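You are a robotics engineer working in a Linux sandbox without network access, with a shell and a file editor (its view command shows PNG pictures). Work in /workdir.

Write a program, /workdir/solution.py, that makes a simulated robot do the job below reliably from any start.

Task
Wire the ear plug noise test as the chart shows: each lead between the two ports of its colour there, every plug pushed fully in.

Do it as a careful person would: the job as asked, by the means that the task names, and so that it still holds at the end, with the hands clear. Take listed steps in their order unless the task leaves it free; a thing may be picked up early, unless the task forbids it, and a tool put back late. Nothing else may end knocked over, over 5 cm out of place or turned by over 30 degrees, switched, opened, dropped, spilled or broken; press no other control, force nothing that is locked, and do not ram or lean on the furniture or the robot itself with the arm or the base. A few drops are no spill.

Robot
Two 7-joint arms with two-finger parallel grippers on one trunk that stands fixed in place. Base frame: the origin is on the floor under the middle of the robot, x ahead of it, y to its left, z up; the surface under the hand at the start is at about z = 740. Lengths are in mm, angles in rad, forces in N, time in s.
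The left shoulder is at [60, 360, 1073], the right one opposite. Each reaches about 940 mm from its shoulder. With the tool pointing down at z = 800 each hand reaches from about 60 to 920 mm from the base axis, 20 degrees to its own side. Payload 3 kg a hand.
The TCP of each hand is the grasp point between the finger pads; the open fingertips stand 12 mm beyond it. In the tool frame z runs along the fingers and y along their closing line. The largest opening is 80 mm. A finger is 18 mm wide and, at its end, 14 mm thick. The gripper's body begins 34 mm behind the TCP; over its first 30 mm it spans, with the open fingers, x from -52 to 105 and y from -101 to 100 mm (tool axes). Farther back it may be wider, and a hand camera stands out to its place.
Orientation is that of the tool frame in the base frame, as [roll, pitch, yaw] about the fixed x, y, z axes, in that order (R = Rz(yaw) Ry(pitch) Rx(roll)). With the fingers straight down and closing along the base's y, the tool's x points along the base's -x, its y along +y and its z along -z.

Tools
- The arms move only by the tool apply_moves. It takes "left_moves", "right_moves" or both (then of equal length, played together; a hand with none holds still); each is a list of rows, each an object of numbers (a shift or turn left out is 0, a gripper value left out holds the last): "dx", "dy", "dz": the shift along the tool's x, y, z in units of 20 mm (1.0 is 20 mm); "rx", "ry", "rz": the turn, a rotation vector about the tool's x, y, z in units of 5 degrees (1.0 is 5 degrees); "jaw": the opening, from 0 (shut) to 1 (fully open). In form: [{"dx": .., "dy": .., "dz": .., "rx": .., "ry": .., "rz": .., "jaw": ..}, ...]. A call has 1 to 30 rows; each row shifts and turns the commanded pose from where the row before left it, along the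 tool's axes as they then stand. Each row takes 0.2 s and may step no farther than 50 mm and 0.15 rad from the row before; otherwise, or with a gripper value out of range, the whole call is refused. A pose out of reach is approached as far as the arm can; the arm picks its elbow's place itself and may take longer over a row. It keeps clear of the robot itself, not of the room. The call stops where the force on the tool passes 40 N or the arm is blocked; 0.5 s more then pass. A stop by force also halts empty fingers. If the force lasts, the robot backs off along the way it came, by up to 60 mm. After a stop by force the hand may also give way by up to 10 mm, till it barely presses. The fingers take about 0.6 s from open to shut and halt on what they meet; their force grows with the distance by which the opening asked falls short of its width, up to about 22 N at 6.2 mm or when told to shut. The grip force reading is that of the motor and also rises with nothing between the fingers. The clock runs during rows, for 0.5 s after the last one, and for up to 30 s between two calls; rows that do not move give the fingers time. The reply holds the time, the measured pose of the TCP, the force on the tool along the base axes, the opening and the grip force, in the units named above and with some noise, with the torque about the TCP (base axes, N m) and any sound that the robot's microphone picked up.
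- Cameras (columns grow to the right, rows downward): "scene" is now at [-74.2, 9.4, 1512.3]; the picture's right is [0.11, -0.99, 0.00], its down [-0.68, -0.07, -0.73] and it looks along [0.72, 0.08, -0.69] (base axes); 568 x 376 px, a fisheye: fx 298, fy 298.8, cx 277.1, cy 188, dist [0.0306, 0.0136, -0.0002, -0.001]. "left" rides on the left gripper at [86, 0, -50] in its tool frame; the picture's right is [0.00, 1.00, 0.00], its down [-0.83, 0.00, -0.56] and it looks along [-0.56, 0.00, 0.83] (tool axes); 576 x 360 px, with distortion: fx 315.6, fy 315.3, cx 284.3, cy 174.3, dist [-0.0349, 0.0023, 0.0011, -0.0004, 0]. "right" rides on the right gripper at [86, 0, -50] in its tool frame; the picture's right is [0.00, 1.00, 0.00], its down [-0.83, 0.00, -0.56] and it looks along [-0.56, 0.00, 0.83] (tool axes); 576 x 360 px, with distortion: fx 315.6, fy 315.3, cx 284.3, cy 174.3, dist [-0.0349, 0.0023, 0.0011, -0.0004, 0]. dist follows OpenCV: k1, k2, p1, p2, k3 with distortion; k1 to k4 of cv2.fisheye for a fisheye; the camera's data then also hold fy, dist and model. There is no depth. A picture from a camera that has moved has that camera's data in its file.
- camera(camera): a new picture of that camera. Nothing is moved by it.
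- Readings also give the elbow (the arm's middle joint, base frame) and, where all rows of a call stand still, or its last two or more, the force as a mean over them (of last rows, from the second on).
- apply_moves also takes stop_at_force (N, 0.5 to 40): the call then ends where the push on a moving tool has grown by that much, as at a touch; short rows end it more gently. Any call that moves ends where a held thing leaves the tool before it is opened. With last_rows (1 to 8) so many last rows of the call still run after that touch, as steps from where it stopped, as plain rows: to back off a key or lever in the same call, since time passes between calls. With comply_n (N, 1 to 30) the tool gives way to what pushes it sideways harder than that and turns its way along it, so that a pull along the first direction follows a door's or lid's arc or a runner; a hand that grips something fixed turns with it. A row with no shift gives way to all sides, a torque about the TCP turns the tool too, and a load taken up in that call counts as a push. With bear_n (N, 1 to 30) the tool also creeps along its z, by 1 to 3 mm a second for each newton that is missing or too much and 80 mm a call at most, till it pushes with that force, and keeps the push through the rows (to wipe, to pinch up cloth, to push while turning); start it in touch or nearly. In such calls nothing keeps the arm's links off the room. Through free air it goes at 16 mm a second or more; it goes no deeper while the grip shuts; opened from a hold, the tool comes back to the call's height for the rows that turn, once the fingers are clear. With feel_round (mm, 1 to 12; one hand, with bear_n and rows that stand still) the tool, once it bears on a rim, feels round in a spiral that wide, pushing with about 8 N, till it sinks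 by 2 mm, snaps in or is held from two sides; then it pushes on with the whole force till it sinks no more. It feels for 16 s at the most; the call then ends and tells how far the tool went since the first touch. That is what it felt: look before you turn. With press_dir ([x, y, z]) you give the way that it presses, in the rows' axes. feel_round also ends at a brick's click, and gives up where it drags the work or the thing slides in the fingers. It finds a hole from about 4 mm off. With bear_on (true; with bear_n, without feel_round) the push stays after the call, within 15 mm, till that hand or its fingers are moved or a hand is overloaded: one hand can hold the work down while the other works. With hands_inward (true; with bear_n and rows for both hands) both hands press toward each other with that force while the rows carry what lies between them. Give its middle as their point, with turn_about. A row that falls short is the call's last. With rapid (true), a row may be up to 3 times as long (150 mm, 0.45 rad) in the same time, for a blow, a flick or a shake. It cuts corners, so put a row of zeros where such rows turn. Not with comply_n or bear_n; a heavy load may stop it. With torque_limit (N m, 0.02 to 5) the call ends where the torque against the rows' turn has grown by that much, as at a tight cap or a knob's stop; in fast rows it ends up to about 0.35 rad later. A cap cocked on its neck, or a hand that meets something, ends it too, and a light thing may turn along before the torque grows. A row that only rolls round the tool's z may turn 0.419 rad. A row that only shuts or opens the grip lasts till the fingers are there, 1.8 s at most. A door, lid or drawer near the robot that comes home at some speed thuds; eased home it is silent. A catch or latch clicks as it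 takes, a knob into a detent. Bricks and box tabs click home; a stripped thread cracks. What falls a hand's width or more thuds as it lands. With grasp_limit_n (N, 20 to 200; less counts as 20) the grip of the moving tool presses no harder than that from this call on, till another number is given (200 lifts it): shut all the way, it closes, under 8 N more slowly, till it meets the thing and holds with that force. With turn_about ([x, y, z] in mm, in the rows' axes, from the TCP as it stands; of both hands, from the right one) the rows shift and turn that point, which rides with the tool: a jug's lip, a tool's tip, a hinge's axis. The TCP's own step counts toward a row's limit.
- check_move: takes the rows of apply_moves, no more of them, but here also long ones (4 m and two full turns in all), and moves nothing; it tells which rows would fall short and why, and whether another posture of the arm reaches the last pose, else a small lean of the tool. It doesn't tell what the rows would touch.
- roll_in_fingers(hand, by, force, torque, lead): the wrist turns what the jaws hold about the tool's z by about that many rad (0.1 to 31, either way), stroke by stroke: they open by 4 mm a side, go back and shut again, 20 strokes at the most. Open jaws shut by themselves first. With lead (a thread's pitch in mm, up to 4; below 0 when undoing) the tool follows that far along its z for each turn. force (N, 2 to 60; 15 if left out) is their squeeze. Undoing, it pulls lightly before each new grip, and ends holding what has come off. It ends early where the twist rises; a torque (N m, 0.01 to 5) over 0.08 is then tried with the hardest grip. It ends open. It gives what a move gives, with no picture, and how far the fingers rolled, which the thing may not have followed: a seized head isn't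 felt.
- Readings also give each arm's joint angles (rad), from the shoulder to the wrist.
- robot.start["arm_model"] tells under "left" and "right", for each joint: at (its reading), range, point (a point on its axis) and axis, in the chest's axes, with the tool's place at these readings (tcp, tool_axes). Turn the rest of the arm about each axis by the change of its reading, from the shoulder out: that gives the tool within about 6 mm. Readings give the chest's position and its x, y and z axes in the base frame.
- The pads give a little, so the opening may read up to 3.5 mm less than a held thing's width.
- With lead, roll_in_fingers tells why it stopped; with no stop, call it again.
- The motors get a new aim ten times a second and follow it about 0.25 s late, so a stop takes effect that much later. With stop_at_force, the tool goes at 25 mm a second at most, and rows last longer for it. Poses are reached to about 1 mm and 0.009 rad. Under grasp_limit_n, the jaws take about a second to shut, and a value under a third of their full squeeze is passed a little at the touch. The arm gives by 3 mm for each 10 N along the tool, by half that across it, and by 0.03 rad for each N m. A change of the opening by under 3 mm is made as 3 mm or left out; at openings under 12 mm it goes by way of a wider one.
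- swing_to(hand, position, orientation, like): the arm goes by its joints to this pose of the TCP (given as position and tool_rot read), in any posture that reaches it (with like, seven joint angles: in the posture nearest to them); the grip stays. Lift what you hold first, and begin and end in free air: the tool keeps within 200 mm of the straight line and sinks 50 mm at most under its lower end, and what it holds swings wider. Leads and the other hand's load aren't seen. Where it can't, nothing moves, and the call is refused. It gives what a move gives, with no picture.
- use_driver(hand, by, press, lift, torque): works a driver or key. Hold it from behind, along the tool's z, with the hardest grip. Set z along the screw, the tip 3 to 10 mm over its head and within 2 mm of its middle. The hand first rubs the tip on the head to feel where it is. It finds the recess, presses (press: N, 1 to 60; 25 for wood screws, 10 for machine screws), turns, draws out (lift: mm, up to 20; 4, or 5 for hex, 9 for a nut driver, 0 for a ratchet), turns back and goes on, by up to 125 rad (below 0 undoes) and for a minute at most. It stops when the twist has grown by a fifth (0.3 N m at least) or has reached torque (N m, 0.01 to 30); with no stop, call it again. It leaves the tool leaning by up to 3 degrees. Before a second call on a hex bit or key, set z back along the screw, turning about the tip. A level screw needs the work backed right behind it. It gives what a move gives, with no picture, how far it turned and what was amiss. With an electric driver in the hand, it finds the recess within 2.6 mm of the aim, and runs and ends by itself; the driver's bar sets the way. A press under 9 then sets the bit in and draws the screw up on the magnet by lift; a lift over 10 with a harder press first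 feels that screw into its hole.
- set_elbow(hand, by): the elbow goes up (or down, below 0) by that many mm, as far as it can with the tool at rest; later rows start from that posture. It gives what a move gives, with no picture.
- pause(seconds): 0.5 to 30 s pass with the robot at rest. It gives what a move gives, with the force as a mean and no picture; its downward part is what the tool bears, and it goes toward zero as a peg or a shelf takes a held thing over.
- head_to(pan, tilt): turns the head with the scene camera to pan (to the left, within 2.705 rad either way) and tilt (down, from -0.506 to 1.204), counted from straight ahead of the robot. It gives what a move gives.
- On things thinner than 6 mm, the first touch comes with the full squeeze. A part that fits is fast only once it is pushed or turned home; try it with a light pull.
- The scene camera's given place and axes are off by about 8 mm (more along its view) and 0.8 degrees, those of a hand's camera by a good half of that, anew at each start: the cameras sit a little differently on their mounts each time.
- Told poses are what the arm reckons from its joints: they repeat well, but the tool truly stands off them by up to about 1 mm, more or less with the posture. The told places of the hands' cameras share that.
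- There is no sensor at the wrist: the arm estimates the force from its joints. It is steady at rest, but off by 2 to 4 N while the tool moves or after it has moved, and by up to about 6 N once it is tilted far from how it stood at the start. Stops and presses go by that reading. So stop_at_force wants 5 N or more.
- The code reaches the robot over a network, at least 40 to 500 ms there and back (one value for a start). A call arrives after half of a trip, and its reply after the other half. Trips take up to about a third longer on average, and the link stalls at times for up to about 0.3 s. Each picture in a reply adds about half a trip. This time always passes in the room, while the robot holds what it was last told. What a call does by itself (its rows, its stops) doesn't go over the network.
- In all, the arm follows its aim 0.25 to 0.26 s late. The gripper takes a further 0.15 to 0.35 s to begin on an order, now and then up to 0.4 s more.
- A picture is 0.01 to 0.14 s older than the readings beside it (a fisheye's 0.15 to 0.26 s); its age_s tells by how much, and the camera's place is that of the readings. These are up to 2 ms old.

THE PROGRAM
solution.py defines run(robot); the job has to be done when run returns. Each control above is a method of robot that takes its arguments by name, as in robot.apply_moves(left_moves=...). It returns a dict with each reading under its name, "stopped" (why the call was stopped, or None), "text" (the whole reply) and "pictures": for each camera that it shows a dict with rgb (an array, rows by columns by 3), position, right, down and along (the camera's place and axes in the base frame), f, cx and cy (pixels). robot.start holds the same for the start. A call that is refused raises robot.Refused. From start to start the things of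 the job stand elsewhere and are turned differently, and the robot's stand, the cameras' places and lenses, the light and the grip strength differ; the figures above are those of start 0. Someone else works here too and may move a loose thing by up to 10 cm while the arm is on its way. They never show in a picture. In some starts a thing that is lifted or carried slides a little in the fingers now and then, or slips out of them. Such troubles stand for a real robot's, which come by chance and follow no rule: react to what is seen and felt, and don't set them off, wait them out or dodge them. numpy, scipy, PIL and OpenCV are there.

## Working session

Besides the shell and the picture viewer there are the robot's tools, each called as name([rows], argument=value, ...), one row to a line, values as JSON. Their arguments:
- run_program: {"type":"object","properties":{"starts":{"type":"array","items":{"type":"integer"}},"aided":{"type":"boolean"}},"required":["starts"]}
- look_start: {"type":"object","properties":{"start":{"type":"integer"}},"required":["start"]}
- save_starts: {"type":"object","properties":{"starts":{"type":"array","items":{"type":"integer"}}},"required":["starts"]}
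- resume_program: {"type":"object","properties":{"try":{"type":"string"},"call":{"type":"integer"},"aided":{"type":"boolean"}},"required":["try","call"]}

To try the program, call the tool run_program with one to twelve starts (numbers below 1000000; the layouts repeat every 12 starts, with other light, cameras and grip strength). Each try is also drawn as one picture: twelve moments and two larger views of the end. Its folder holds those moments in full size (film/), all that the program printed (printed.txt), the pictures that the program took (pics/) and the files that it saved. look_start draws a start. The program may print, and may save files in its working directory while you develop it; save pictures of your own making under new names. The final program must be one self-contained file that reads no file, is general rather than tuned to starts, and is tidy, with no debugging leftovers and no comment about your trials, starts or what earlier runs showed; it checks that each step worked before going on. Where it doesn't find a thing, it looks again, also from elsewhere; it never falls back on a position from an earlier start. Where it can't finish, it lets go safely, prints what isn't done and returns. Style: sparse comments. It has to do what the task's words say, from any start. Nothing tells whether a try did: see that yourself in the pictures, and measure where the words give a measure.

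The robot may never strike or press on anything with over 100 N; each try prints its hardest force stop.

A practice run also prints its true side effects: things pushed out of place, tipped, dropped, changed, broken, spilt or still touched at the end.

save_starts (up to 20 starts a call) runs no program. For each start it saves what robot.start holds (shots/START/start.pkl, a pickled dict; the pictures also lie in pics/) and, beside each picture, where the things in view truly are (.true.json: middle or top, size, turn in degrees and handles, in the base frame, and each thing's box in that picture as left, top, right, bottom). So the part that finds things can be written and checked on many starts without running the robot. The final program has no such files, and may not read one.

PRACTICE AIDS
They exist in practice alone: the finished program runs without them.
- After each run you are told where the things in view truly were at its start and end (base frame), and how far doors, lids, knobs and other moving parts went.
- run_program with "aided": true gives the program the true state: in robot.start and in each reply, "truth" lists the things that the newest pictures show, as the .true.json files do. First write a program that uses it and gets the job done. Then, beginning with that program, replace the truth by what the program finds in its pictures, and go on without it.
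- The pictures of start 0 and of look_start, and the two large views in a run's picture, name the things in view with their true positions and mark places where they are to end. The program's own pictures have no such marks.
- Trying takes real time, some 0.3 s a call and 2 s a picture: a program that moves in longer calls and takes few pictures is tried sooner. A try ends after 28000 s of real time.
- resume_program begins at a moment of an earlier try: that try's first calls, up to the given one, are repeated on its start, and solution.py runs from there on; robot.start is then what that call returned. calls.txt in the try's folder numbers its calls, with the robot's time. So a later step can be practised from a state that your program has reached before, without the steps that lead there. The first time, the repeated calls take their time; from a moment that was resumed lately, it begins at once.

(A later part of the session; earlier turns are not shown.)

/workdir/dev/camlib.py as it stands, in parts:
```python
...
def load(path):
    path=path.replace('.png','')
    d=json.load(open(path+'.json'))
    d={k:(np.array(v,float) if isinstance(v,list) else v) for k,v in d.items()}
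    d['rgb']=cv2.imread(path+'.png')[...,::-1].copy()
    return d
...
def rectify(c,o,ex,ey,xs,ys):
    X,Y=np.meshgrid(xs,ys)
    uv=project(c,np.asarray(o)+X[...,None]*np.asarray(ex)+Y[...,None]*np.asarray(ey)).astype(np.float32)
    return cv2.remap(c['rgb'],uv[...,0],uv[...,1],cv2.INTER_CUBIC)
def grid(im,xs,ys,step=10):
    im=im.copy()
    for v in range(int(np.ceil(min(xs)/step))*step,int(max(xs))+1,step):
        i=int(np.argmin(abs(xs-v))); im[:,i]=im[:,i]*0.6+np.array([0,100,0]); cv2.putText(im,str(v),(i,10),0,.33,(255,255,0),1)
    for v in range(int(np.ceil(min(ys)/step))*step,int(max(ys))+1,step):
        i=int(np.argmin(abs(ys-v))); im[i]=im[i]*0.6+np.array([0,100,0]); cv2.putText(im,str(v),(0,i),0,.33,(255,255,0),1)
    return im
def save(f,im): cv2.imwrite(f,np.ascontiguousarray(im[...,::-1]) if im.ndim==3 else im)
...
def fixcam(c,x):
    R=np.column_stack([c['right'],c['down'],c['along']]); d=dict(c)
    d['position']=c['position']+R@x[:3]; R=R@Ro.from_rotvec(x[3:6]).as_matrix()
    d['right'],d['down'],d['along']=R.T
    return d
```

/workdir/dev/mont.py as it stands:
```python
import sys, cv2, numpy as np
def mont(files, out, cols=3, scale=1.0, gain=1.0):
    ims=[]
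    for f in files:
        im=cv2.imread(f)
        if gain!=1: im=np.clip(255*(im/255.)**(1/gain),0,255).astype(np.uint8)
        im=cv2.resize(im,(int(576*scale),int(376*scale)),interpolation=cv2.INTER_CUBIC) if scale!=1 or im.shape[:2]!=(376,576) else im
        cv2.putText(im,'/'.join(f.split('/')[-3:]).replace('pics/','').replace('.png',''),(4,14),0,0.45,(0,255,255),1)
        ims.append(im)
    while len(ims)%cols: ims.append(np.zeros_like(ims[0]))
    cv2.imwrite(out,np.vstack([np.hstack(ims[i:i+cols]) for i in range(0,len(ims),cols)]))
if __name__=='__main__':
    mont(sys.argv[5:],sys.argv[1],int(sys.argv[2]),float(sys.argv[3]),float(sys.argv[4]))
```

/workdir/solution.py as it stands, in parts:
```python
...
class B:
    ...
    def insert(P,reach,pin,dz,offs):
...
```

run_program(starts=[3])

```text
start 3: the program ran to its end; ended at 126 s after 69 calls; force stops 0; side effects: none; picture: runs/009_start3/film.png
truly, at the start (base frame, mm): yellow lead middle [638.0, 269.0, 743.0]; yellow plug middle [800.0, 435.0, 746.0], turned -41.0 degrees; yellow plug middle [475.0, 103.0, 746.0], turned 131.0 degrees; blue lead middle [618.0, 67.0, 743.0]; blue plug middle [787.0, 237.0, 747.0], turned 135.0 degrees; blue plug middle [450.0, -104.0, 747.0], turned -44.0 degrees; red lead middle [631.0, 188.0, 743.0]; red plug middle [795.0, 363.0, 747.0], turned 135.0 degrees; red plug middle [467.0, 12.0, 747.0], turned -40.0 degrees; green lead middle [548.0, 144.0, 743.0]; green plug middle [710.0, 308.0, 746.0], turned -44.0 degrees; wiring chart middle [808.0, -58.0, 934.0], turned -135.0 degrees; level meter middle [664.0, -25.0, 799.0], turned -141.0 degrees; battery pack middle [544.0, -162.0, 784.0], turned -135.0 degrees; test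 ear block middle [810.0, 110.0, 787.0], turned -139.0 degrees
truly, at the end (base frame, mm): yellow lead middle [620.0, 280.0, 743.0]; yellow plug middle [796.0, 430.0, 746.0], turned -41.0 degrees; yellow plug middle [475.0, 105.0, 746.0], turned 150.0 degrees; blue lead middle [618.0, 67.0, 743.0]; blue plug middle [787.0, 237.0, 747.0], turned 135.0 degrees; blue plug middle [450.0, -104.0, 747.0], turned -44.0 degrees; red lead middle [585.0, 162.0, 758.0]; red plug middle [738.0, 147.0, 779.0], turned -134.0 degrees; red plug middle [607.0, 3.0, 780.0], turned 41.0 degrees; green lead middle [548.0, 144.0, 743.0]; green plug middle [386.0, -18.0, 746.0], turned 126.0 degrees; test ear block middle [810.0, 110.0, 787.0], turned -139.0 degrees; tone speaker middle [904.0, 206.0, 816.0], turned -141.0 degrees; battery pack middle [544.0, -162.0, 784.0], turned -135.0 degrees; level meter middle [664.0, -26.0, 799.0], turned -141.0 degrees; wiring chart middle [808.0, -58.0, 934.0], turned -135.0 degrees
 791. ] left 112.3 [727.7, 158.8, 791.1] [-3.138, 0.536, 2.292] F [-0.2, 2.3, -1.0] op 13.8 28.6 stopped in row 8 (left hand): the force on the tool changed by as much as was asked; the commanded pose now lies on the row's line, as far along as the tool got {'stopped in row 8 (left hand)': "the force on the tool changed by as much as was asked; the commanded pose now lies on the row's line, as far along as the tool got"}
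   depth 15.2 -1.9
go [738.8 146.2 791. ] left 114.7 [727.8, 158.8, 791.1] [-3.14, 0.536, 2.288] F [-0.4, 2.3, -0.6] op 13.8 28.7 stopped in row 7 (left hand): the force on the tool changed by as much as was asked; the commanded pose now lies on the row's line, as far along as the tool got {'stopped in row 7 (left hand)': "the force on the tool changed by as much as was asked; the commanded pose now lies on the row's line, as far along as the tool got"}
   depth 15.2 -2.0
go [740.8 143.9 791. ] left 117.0 [727.8, 158.8, 791.0] [-3.14, 0.536, 2.288] F [-0.7, 2.5, -1.1] op 13.8 29.4 stopped in row 7 (left hand): the force on the tool changed by as much as was asked; the commanded pose now lies on the row's line, as far along as the tool got {'stopped in row 7 (left hand)': "the force on the tool changed by as much as was asked; the commanded pose now lies on the row's line, as far along as the tool got"}
   depth 15.2 -2.3
go [742.7 141.6 791. ] left 119.2 [727.8, 158.8, 791.0] [-3.14, 0.536, 2.288] F [-1.1, 2.6, -1.0] op 13.8 29.0 stopped in row 7 (left hand): the force on the tool changed by as much as was asked; the commanded pose now lies on the row's line, as far along as the tool got {'stopped in row 7 (left hand)': "the force on the tool changed by as much as was asked; the commanded pose now lies on the row's line, as far along as the tool got"}
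   depth 15.2 -2.7
go [744.7 139.4 791. ] left 121.5 [727.8, 158.8, 791.0] [-3.14, 0.536, 2.288] F [-1.0, 2.5, -1.3] op 13.8 29.7 stopped in row 7 (left hand): the force on the tool changed by as much as was asked; the commanded pose now lies on the row's line, as far along as the tool got {'stopped in row 7 (left hand)': "the force on the tool changed by as much as was asked; the commanded pose now lies on the row's line, as far along as the tool got"}
   depth 15.2 -2.5
{'jaw': 0.35} left 123.6 [727.7, 158.9, 792.2] [-3.14, 0.536, 2.288] F [0.2, 1.4, -0.3] op 27.9 0.1 None {}
go [704.7 185.4 849. ] left 125.1 [704.8, 185.4, 850.2] [3.138, 0.541, 2.288] F [0.5, 2.5, 0.5] op 27.9 0.0 None {}
```

```bash
cd /workdir; sed -e 's/stopped in row \([0-9]*\).*/STOP \1/' runs/009_start3/printed.txt | cut -c1-150 | head -78; f=$(ls runs/009_start3/pics/*.png | tail -12); python3 dev/mont.py dev/m1.png 3 1.0 1.3 $f
```

```text
go [ 330. -200.  830.] right 5.8 [330.5, -199.9, 828.8] [3.138, 0.698, -2.412] F [1.8, 0.1, -1.3] op 80.1 0.2 None {}
go [493.4  43.4 815.5] left 10.2 [493.6, 43.0, 815.3] [-3.14, 0.541, 0.871] F [0.7, 1.5, 1.2] op 27.6 0.0 None {}
go [480.5  28.1 755.5] left 13.7 [480.7, 27.7, 756.3] [-3.14, 0.541, 0.873] F [0.5, 0.9, 0.9] op 27.6 0.0 None {}
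{'jaw': 0.0} left 15.2 [480.7, 27.9, 756.2] [-3.14, 0.541, 0.873] F [0.5, 1.0, 0.8] op 13.5 29.1 None {}
go [480.5  28.1 815.5] left 16.4 [480.4, 28.0, 815.0] [-3.138, 0.541, 0.874] F [1.2, 0.6, -0.6] op 13.5 28.9 None {}
go [538.2  89.  819. ] left 19.3 [538.6, 89.5, 818.8] [3.141, 0.543, 2.248] F [0.6, 2.3, 0.3] op 13.5 29.3 None {}
go [576.7  49.4 789. ] left 21.7 [576.7, 48.9, 789.1] [-3.142, 0.543, 2.255] F [0.4, 2.3, 0.1] op 13.5 29.2 None {}
go [584.2  40.1 789. ] left 24.0 [578.7, 47.0, 788.9] [-3.14, 0.543, 2.255] F [0.2, 3.6, 0.2] op 13.5 29.5 STOP 7
   OFFSET 5 0 depth -1.8 true off [ 5.  -0.1]
go [575.9  48.8 789. ] left 25.1 [576.1, 49.0, 789.5] [-3.14, 0.541, 2.255] F [0.6, 2.6, 0.2] op 13.5 29.1 None {}
go [583.5  39.5 789. ] left 27.1 [578.3, 46.4, 789.3] [-3.14, 0.543, 2.255] F [0.4, 2.9, 0.0] op 13.5 29.2 STOP 6
   OFFSET 4 0 depth -1.6 true off [4.3 0.3]
go [575.1  48.2 789. ] left 28.2 [574.7, 48.5, 789.1] [-3.14, 0.541, 2.255] F [0.8, 2.5, 0.1] op 13.5 29.0 None {}
go [582.7  38.9 789. ] left 30.5 [577.1, 45.5, 789.6] [-3.14, 0.543, 2.255] F [0.1, 2.6, 0.7] op 13.5 29.1 STOP 7
   OFFSET 3 0 depth -1.7 true off [2.8 0.6]
go [574.4  47.6 789. ] left 31.5 [574.5, 47.3, 788.2] [-3.14, 0.543, 2.255] F [0.7, 2.2, 0.0] op 13.5 29.0 None {}
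go [581.9  38.2 789. ] left 33.7 [576.6, 44.7, 788.6] [-3.14, 0.543, 2.255] F [0.1, 3.0, -0.4] op 13.5 28.7 STOP 7
   OFFSET 2 0 depth -1.4 true off [ 1.9 -0.4]
go [573.6  46.9 789. ] left 34.8 [573.2, 46.7, 789.2] [-3.14, 0.541, 2.255] F [0.9, 2.0, 0.2] op 13.5 28.8 None {}
go [581.1  37.6 789. ] left 37.1 [576.1, 43.1, 789.1] [-3.14, 0.541, 2.255] F [-0.4, 3.2, 0.6] op 13.5 28.9 STOP 7
   OFFSET 1 0 depth -0.4 true off [0.5 0.1]
go [572.8  46.3 789. ] left 38.1 [573.5, 46.3, 789.0] [-3.14, 0.543, 2.255] F [0.2, 2.1, 0.8] op 13.5 28.9 None {}
go [580.4  37.  789. ] left 40.7 [576.1, 41.6, 789.0] [-3.14, 0.541, 2.253] F [-1.3, 1.2, 0.5] op 13.5 29.1 STOP 9
   OFFSET 0 0 depth 0.7 true off [-0.4  0. ]
go [581.   36.2 789. ] left 43.7 [580.3, 36.2, 788.8] [-3.138, 0.541, 2.25] F [-3.6, 0.2, -0.2] op 13.8 29.0 None {}
   depth 7.6 -2.4
go [582.9  33.9 789. ] left 45.4 [581.3, 34.9, 789.0] [-3.14, 0.541, 2.25] F [-5.3, 2.3, 1.6] op 13.8 29.8 None {}
   depth 9.2 -5.1
go [584.8  31.5 789. ] left 46.9 [583.3, 32.3, 788.7] [-3.14, 0.539, 2.251] F [-4.3, 1.9, 0.7] op 13.8 29.7 None {}
   depth 12.5 -4.2
go [586.7  29.2 789. ] left 48.3 [585.1, 30.1, 788.9] [-3.14, 0.539, 2.251] F [-4.0, 2.1, -0.1] op 13.8 29.5 None {}
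   depth 15.3 -4.1
go [588.5  26.9 789. ] left 49.8 [586.1, 29.0, 788.7] [-3.14, 0.537, 2.251] F [-9.1, 5.4, 1.0] op 13.8 29.0 None {}
   depth 16.8 -9.9
go [590.4  24.5 789. ] left 51.3 [587.4, 27.7, 788.6] [-3.138, 0.534, 2.251] F [-13.1, 9.0, 1.1] op 13.8 28.9 None {}
   depth 18.6 -15.2
go [592.3  22.2 789. ] left 52.8 [589.9, 24.4, 788.4] [-3.14, 0.536, 2.253] F [-9.3, 6.1, -0.6] op 13.8 28.7 None {}
   depth 22.8 -10.6
go [594.2  19.9 789. ] left 54.3 [591.8, 22.2, 788.5] [-3.138, 0.538, 2.253] F [-10.6, 5.5, 0.9] op 13.8 29.3 None {}
   depth 25.7 -10.9
go [596.1  17.5 789. ] left 55.7 [593.9, 19.5, 788.5] [-3.138, 0.538, 2.253] F [-10.4, 6.5, 1.3] op 13.8 29.4 None {'heard': 'snap'}
   depth 29.1 -11.6
{'jaw': 0.35} left 58.2 [593.9, 19.5, 788.5] [-3.138, 0.538, 2.251] F [-0.5, 1.8, 0.7] op 27.6 0.0 None {}
go [563.4  58.  849. ] left 59.5 [563.8, 56.8, 849.4] [-3.14, 0.541, 2.252] F [-0.1, 1.1, 0.1] op 27.6 0.1 None {}
go [600. 200. 900.] left 62.4 [600.8, 199.5, 901.0] [-3.14, 0.543, 2.356] F [-0.2, 1.5, 0.7] op 27.6 0.1 None {}
go [766.  334.  815.5] left 65.9 [767.1, 333.7, 815.7] [3.14, 0.538, -2.356] F [-1.2, -0.3, -0.1] op 27.6 0.0 None {}
go [780.2 348.2 755.5] left 69.2 [781.2, 348.0, 755.6] [3.14, 0.538, -2.356] F [-1.4, -1.0, 0.5] op 27.6 0.2 None {}
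{'jaw': 0.0} left 70.7 [781.0, 348.0, 755.6] [3.14, 0.538, -2.356] F [-1.5, -1.3, 0.4] op 13.5 28.8 None {}
go [780.2 348.2 815.5] left 72.0 [780.6, 347.9, 815.2] [3.138, 0.538, -2.356] F [-1.4, 0.5, -0.6] op 13.8 29.3 None {}
go [678.5 215.6 819. ] left 75.2 [678.9, 215.4, 820.4] [-3.139, 0.543, 2.288] F [1.2, 1.6, -1.3] op 13.8 28.8 None {}
go [714.5 174.1 794. ] left 78.3 [715.3, 173.9, 794.7] [-3.138, 0.543, 2.29] F [-0.1, 1.4, 0.1] op 13.8 28.6 None {}
go [722.4 165.  794. ] left 81.9 [721.3, 168.8, 795.1] [-3.138, 0.543, 2.29] F [-0.3, 1.6, 0.0] op 13.8 29.3 STOP 13
   OFFSET 0 5 depth 3.4 true off [1.6 6.1]
go [714.5 174.1 793. ] left 83.0 [714.4, 173.9, 793.3] [-3.137, 0.543, 2.29] F [0.6, 1.9, -0.6] op 13.8 28.7 None {}
go [722.4 165.  793. ] left 86.1 [720.0, 167.8, 791.9] [-3.138, 0.543, 2.29] F [-0.1, 1.9, -0.5] op 13.8 28.8 STOP 11
   OFFSET 0 4 depth 3.3 true off [-0.   2.9]
go [714.5 174.1 792. ] left 88.0 [713.8, 172.3, 792.8] [-3.138, 0.543, 2.29] F [0.2, 1.8, 0.6] op 13.8 28.9 None {}
go [722.4 165.  792. ] left 91.4 [719.8, 167.1, 791.7] [-3.138, 0.543, 2.29] F [0.0, 2.3, 0.7] op 13.8 29.3 STOP 13
   OFFSET 0 3 depth 3.7 true off [-0.6  2.7]
go [714.5 174.1 791. ] left 92.5 [714.1, 173.5, 791.7] [-3.138, 0.543, 2.29] F [0.6, 1.0, 0.1] op 13.8 29.0 None {}
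go [722.4 165.  791. ] left 96.2 [720.3, 166.6, 790.2] [-3.136, 0.539, 2.29] F [-0.3, 2.2, -1.9] op 13.8 29.1 STOP 13
   OFFSET 0 2 depth 4.4 true off [-0.6  1.2]
go [723.1 164.3 791. ] left 98.5 [721.4, 166.5, 790.5] [-3.135, 0.534, 2.29] F [-6.7, 7.5, -2.0] op 13.8 29.0 None {}
   depth 5.2 -10.1
go [725. 162. 791.] left 100.0 [725.1, 161.6, 792.0] [-3.138, 0.543, 2.29] F [0.9, 1.5, -1.1] op 13.8 29.1 None {}
   depth 11.4 -0.5
go [727.  159.8 791. ] left 101.5 [726.2, 160.7, 791.8] [-3.136, 0.54, 2.29] F [-2.3, 4.4, -1.3] op 13.8 28.7 None {}
   depth 12.8 -4.8
go [729.  157.5 791. ] left 103.1 [726.4, 160.7, 791.8] [-3.136, 0.539, 2.286] F [-10.1, 8.6, 1.9] op 13.8 28.5 None {}
   depth 12.9 -13.1
go [730.9 155.2 791. ] left 104.9 [727.0, 159.8, 791.6] [-3.136, 0.543, 2.29] F [0.3, 2.0, -1.0] op 13.8 29.3 STOP 3
   depth 14.0 -1.3
go [732.9 153.  791. ] left 107.7 [727.8, 159.2, 791.0] [-3.136, 0.538, 2.286] F [-0.5, 2.1, 0.2] op 13.8 29.8 STOP 9
   depth 14.9 -1.9
go [734.9 150.7 791. ] left 110.0 [727.8, 159.2, 791.0] [-3.138, 0.539, 2.285] F [-0.2, 2.2, -0.3] op 13.8 29.0 STOP 7
   depth 14.9 -1.8
go [736.8 148.4 791. ] left 112.3 [727.7, 158.8, 791.1] [-3.138, 0.536, 2.292] F [-0.2, 2.3, -1.0] op 13.8 28.6 STOP 8
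   depth 15.2 -1.9
```

View /workdir/dev/m1.png

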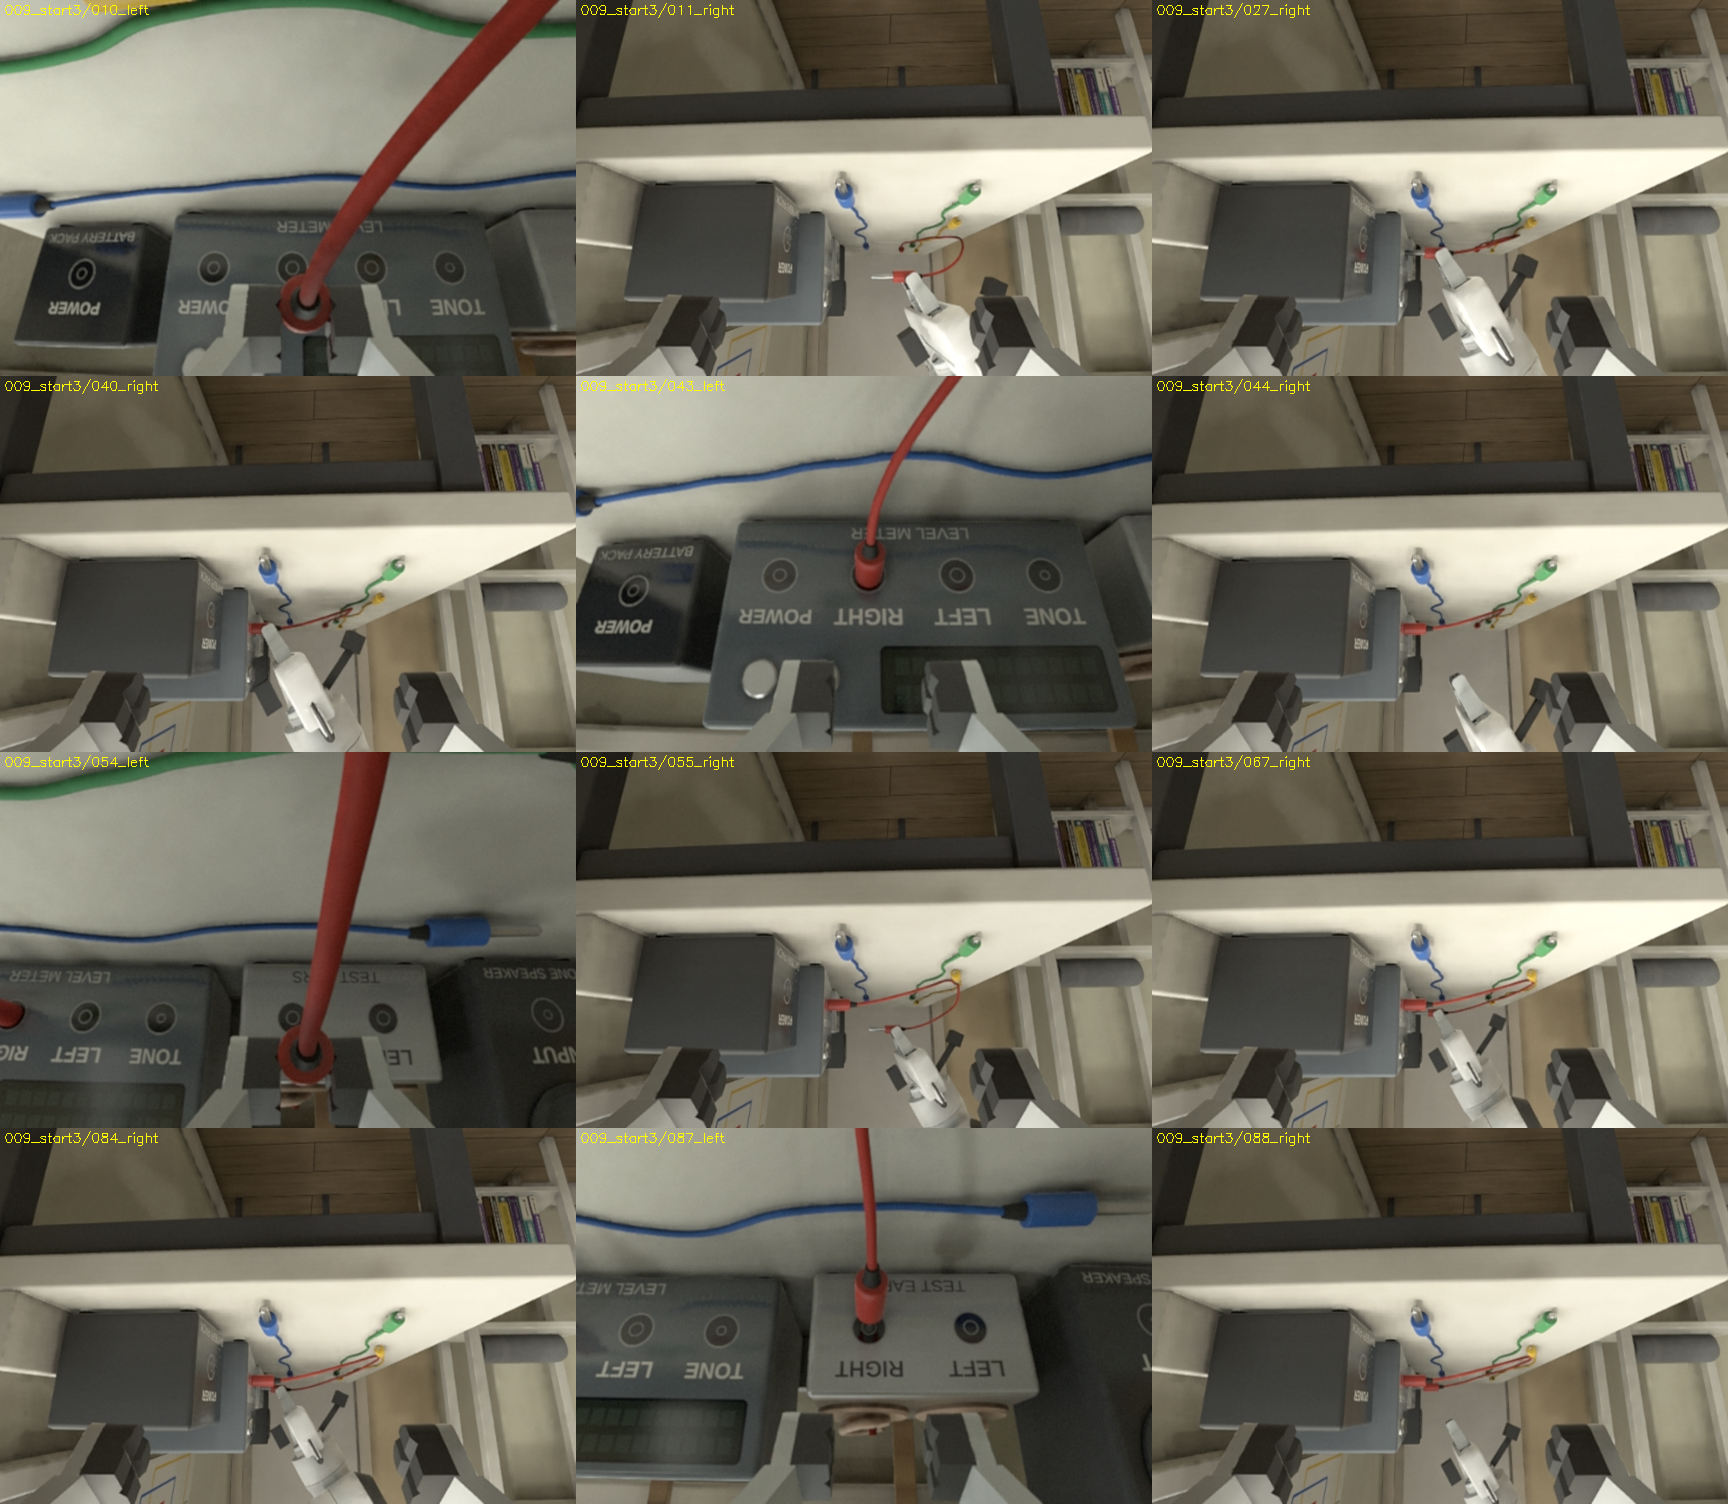

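```bash
cd /workdir; cat > dev/prof.py <<'E'
import sys; sys.path.insert(0,'dev')
from camlib import *
np.set_printoptions(precision=0,suppress=True,linewidth=200)
x=np.load('dev/cal0.npy')
P={'bat':([475.13,-74.45,781.27],28,-48),'ml':([619.51,60.53,780.97],18,-45),'mt':([656.1,97.92,781.08],23,-45),'er':([731.94,158.99,780.89],33,-45),'sp':([851.8,281.17,781.14],38,-46)}
ims=[]
for k,(p,f,a) in P.items():
    c=fixcam(load('runs/006_start0/pics/%03d_left'%f),x); a=np.radians(a); e=np.array([-np.sin(a),np.cos(a),0])
    xs=np.arange(50,-50,-.25); ys=np.arange(45,-45,-.25)
    im=rectify(c,p,e,[0,0,1],xs,ys); ims.append(grid(np.clip(im*1.7,0,255).astype(np.uint8),xs,ys))
    r=np.hypot(*np.meshgrid(xs,ys)); g=im.mean(2)
    print(k,np.array([g[abs(r-q)<.2].mean() for q in np.arange(0.5,14,.5)]))
print('r  ',np.arange(0.5,14,.5)*10)
save('dev/m1.png',np.hstack(ims))
E
python3 dev/prof.py
```

```text
bat [48. 48. 49. 49. 49. 58. 77. 63. 47. 46. 46. 46. 47. 46. 45. 44. 43. 44. 66. 87. 67. 44. 42. 43. 43. 43. 43.]
ml [30. 30. 31. 30. 29. 28. 38. 57. 42. 25. 25. 25. 25. 26. 26. 27. 26. 26. 44. 66. 60. 45. 43. 44. 43. 43. 43.]
mt [30. 30. 28. 37. 58. 46. 30. 28. 28. 28. 28. 28. 28. 28. 28. 27. 27. 27. 46. 68. 59. 45. 45. 45. 45. 45. 44.]
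er [30. 27. 27. 27. 28. 26. 37. 55. 41. 25. 23. 24. 24. 24. 24. 23. 22. 24. 38. 60. 67. 69. 69. 69. 69. 69. 69.]
sp [20. 19. 18. 27. 47. 37. 20. 18. 18. 18. 18. 18. 18. 18. 18. 18. 18. 20. 37. 55. 43. 24. 21. 22. 22. 22. 22.]
r   [  5.  10.  15.  20.  25.  30.  35.  40.  45.  50.  55.  60.  65.  70.  75.  80.  85.  90.  95. 100. 105. 110. 115. 120. 125. 130. 135.]
```

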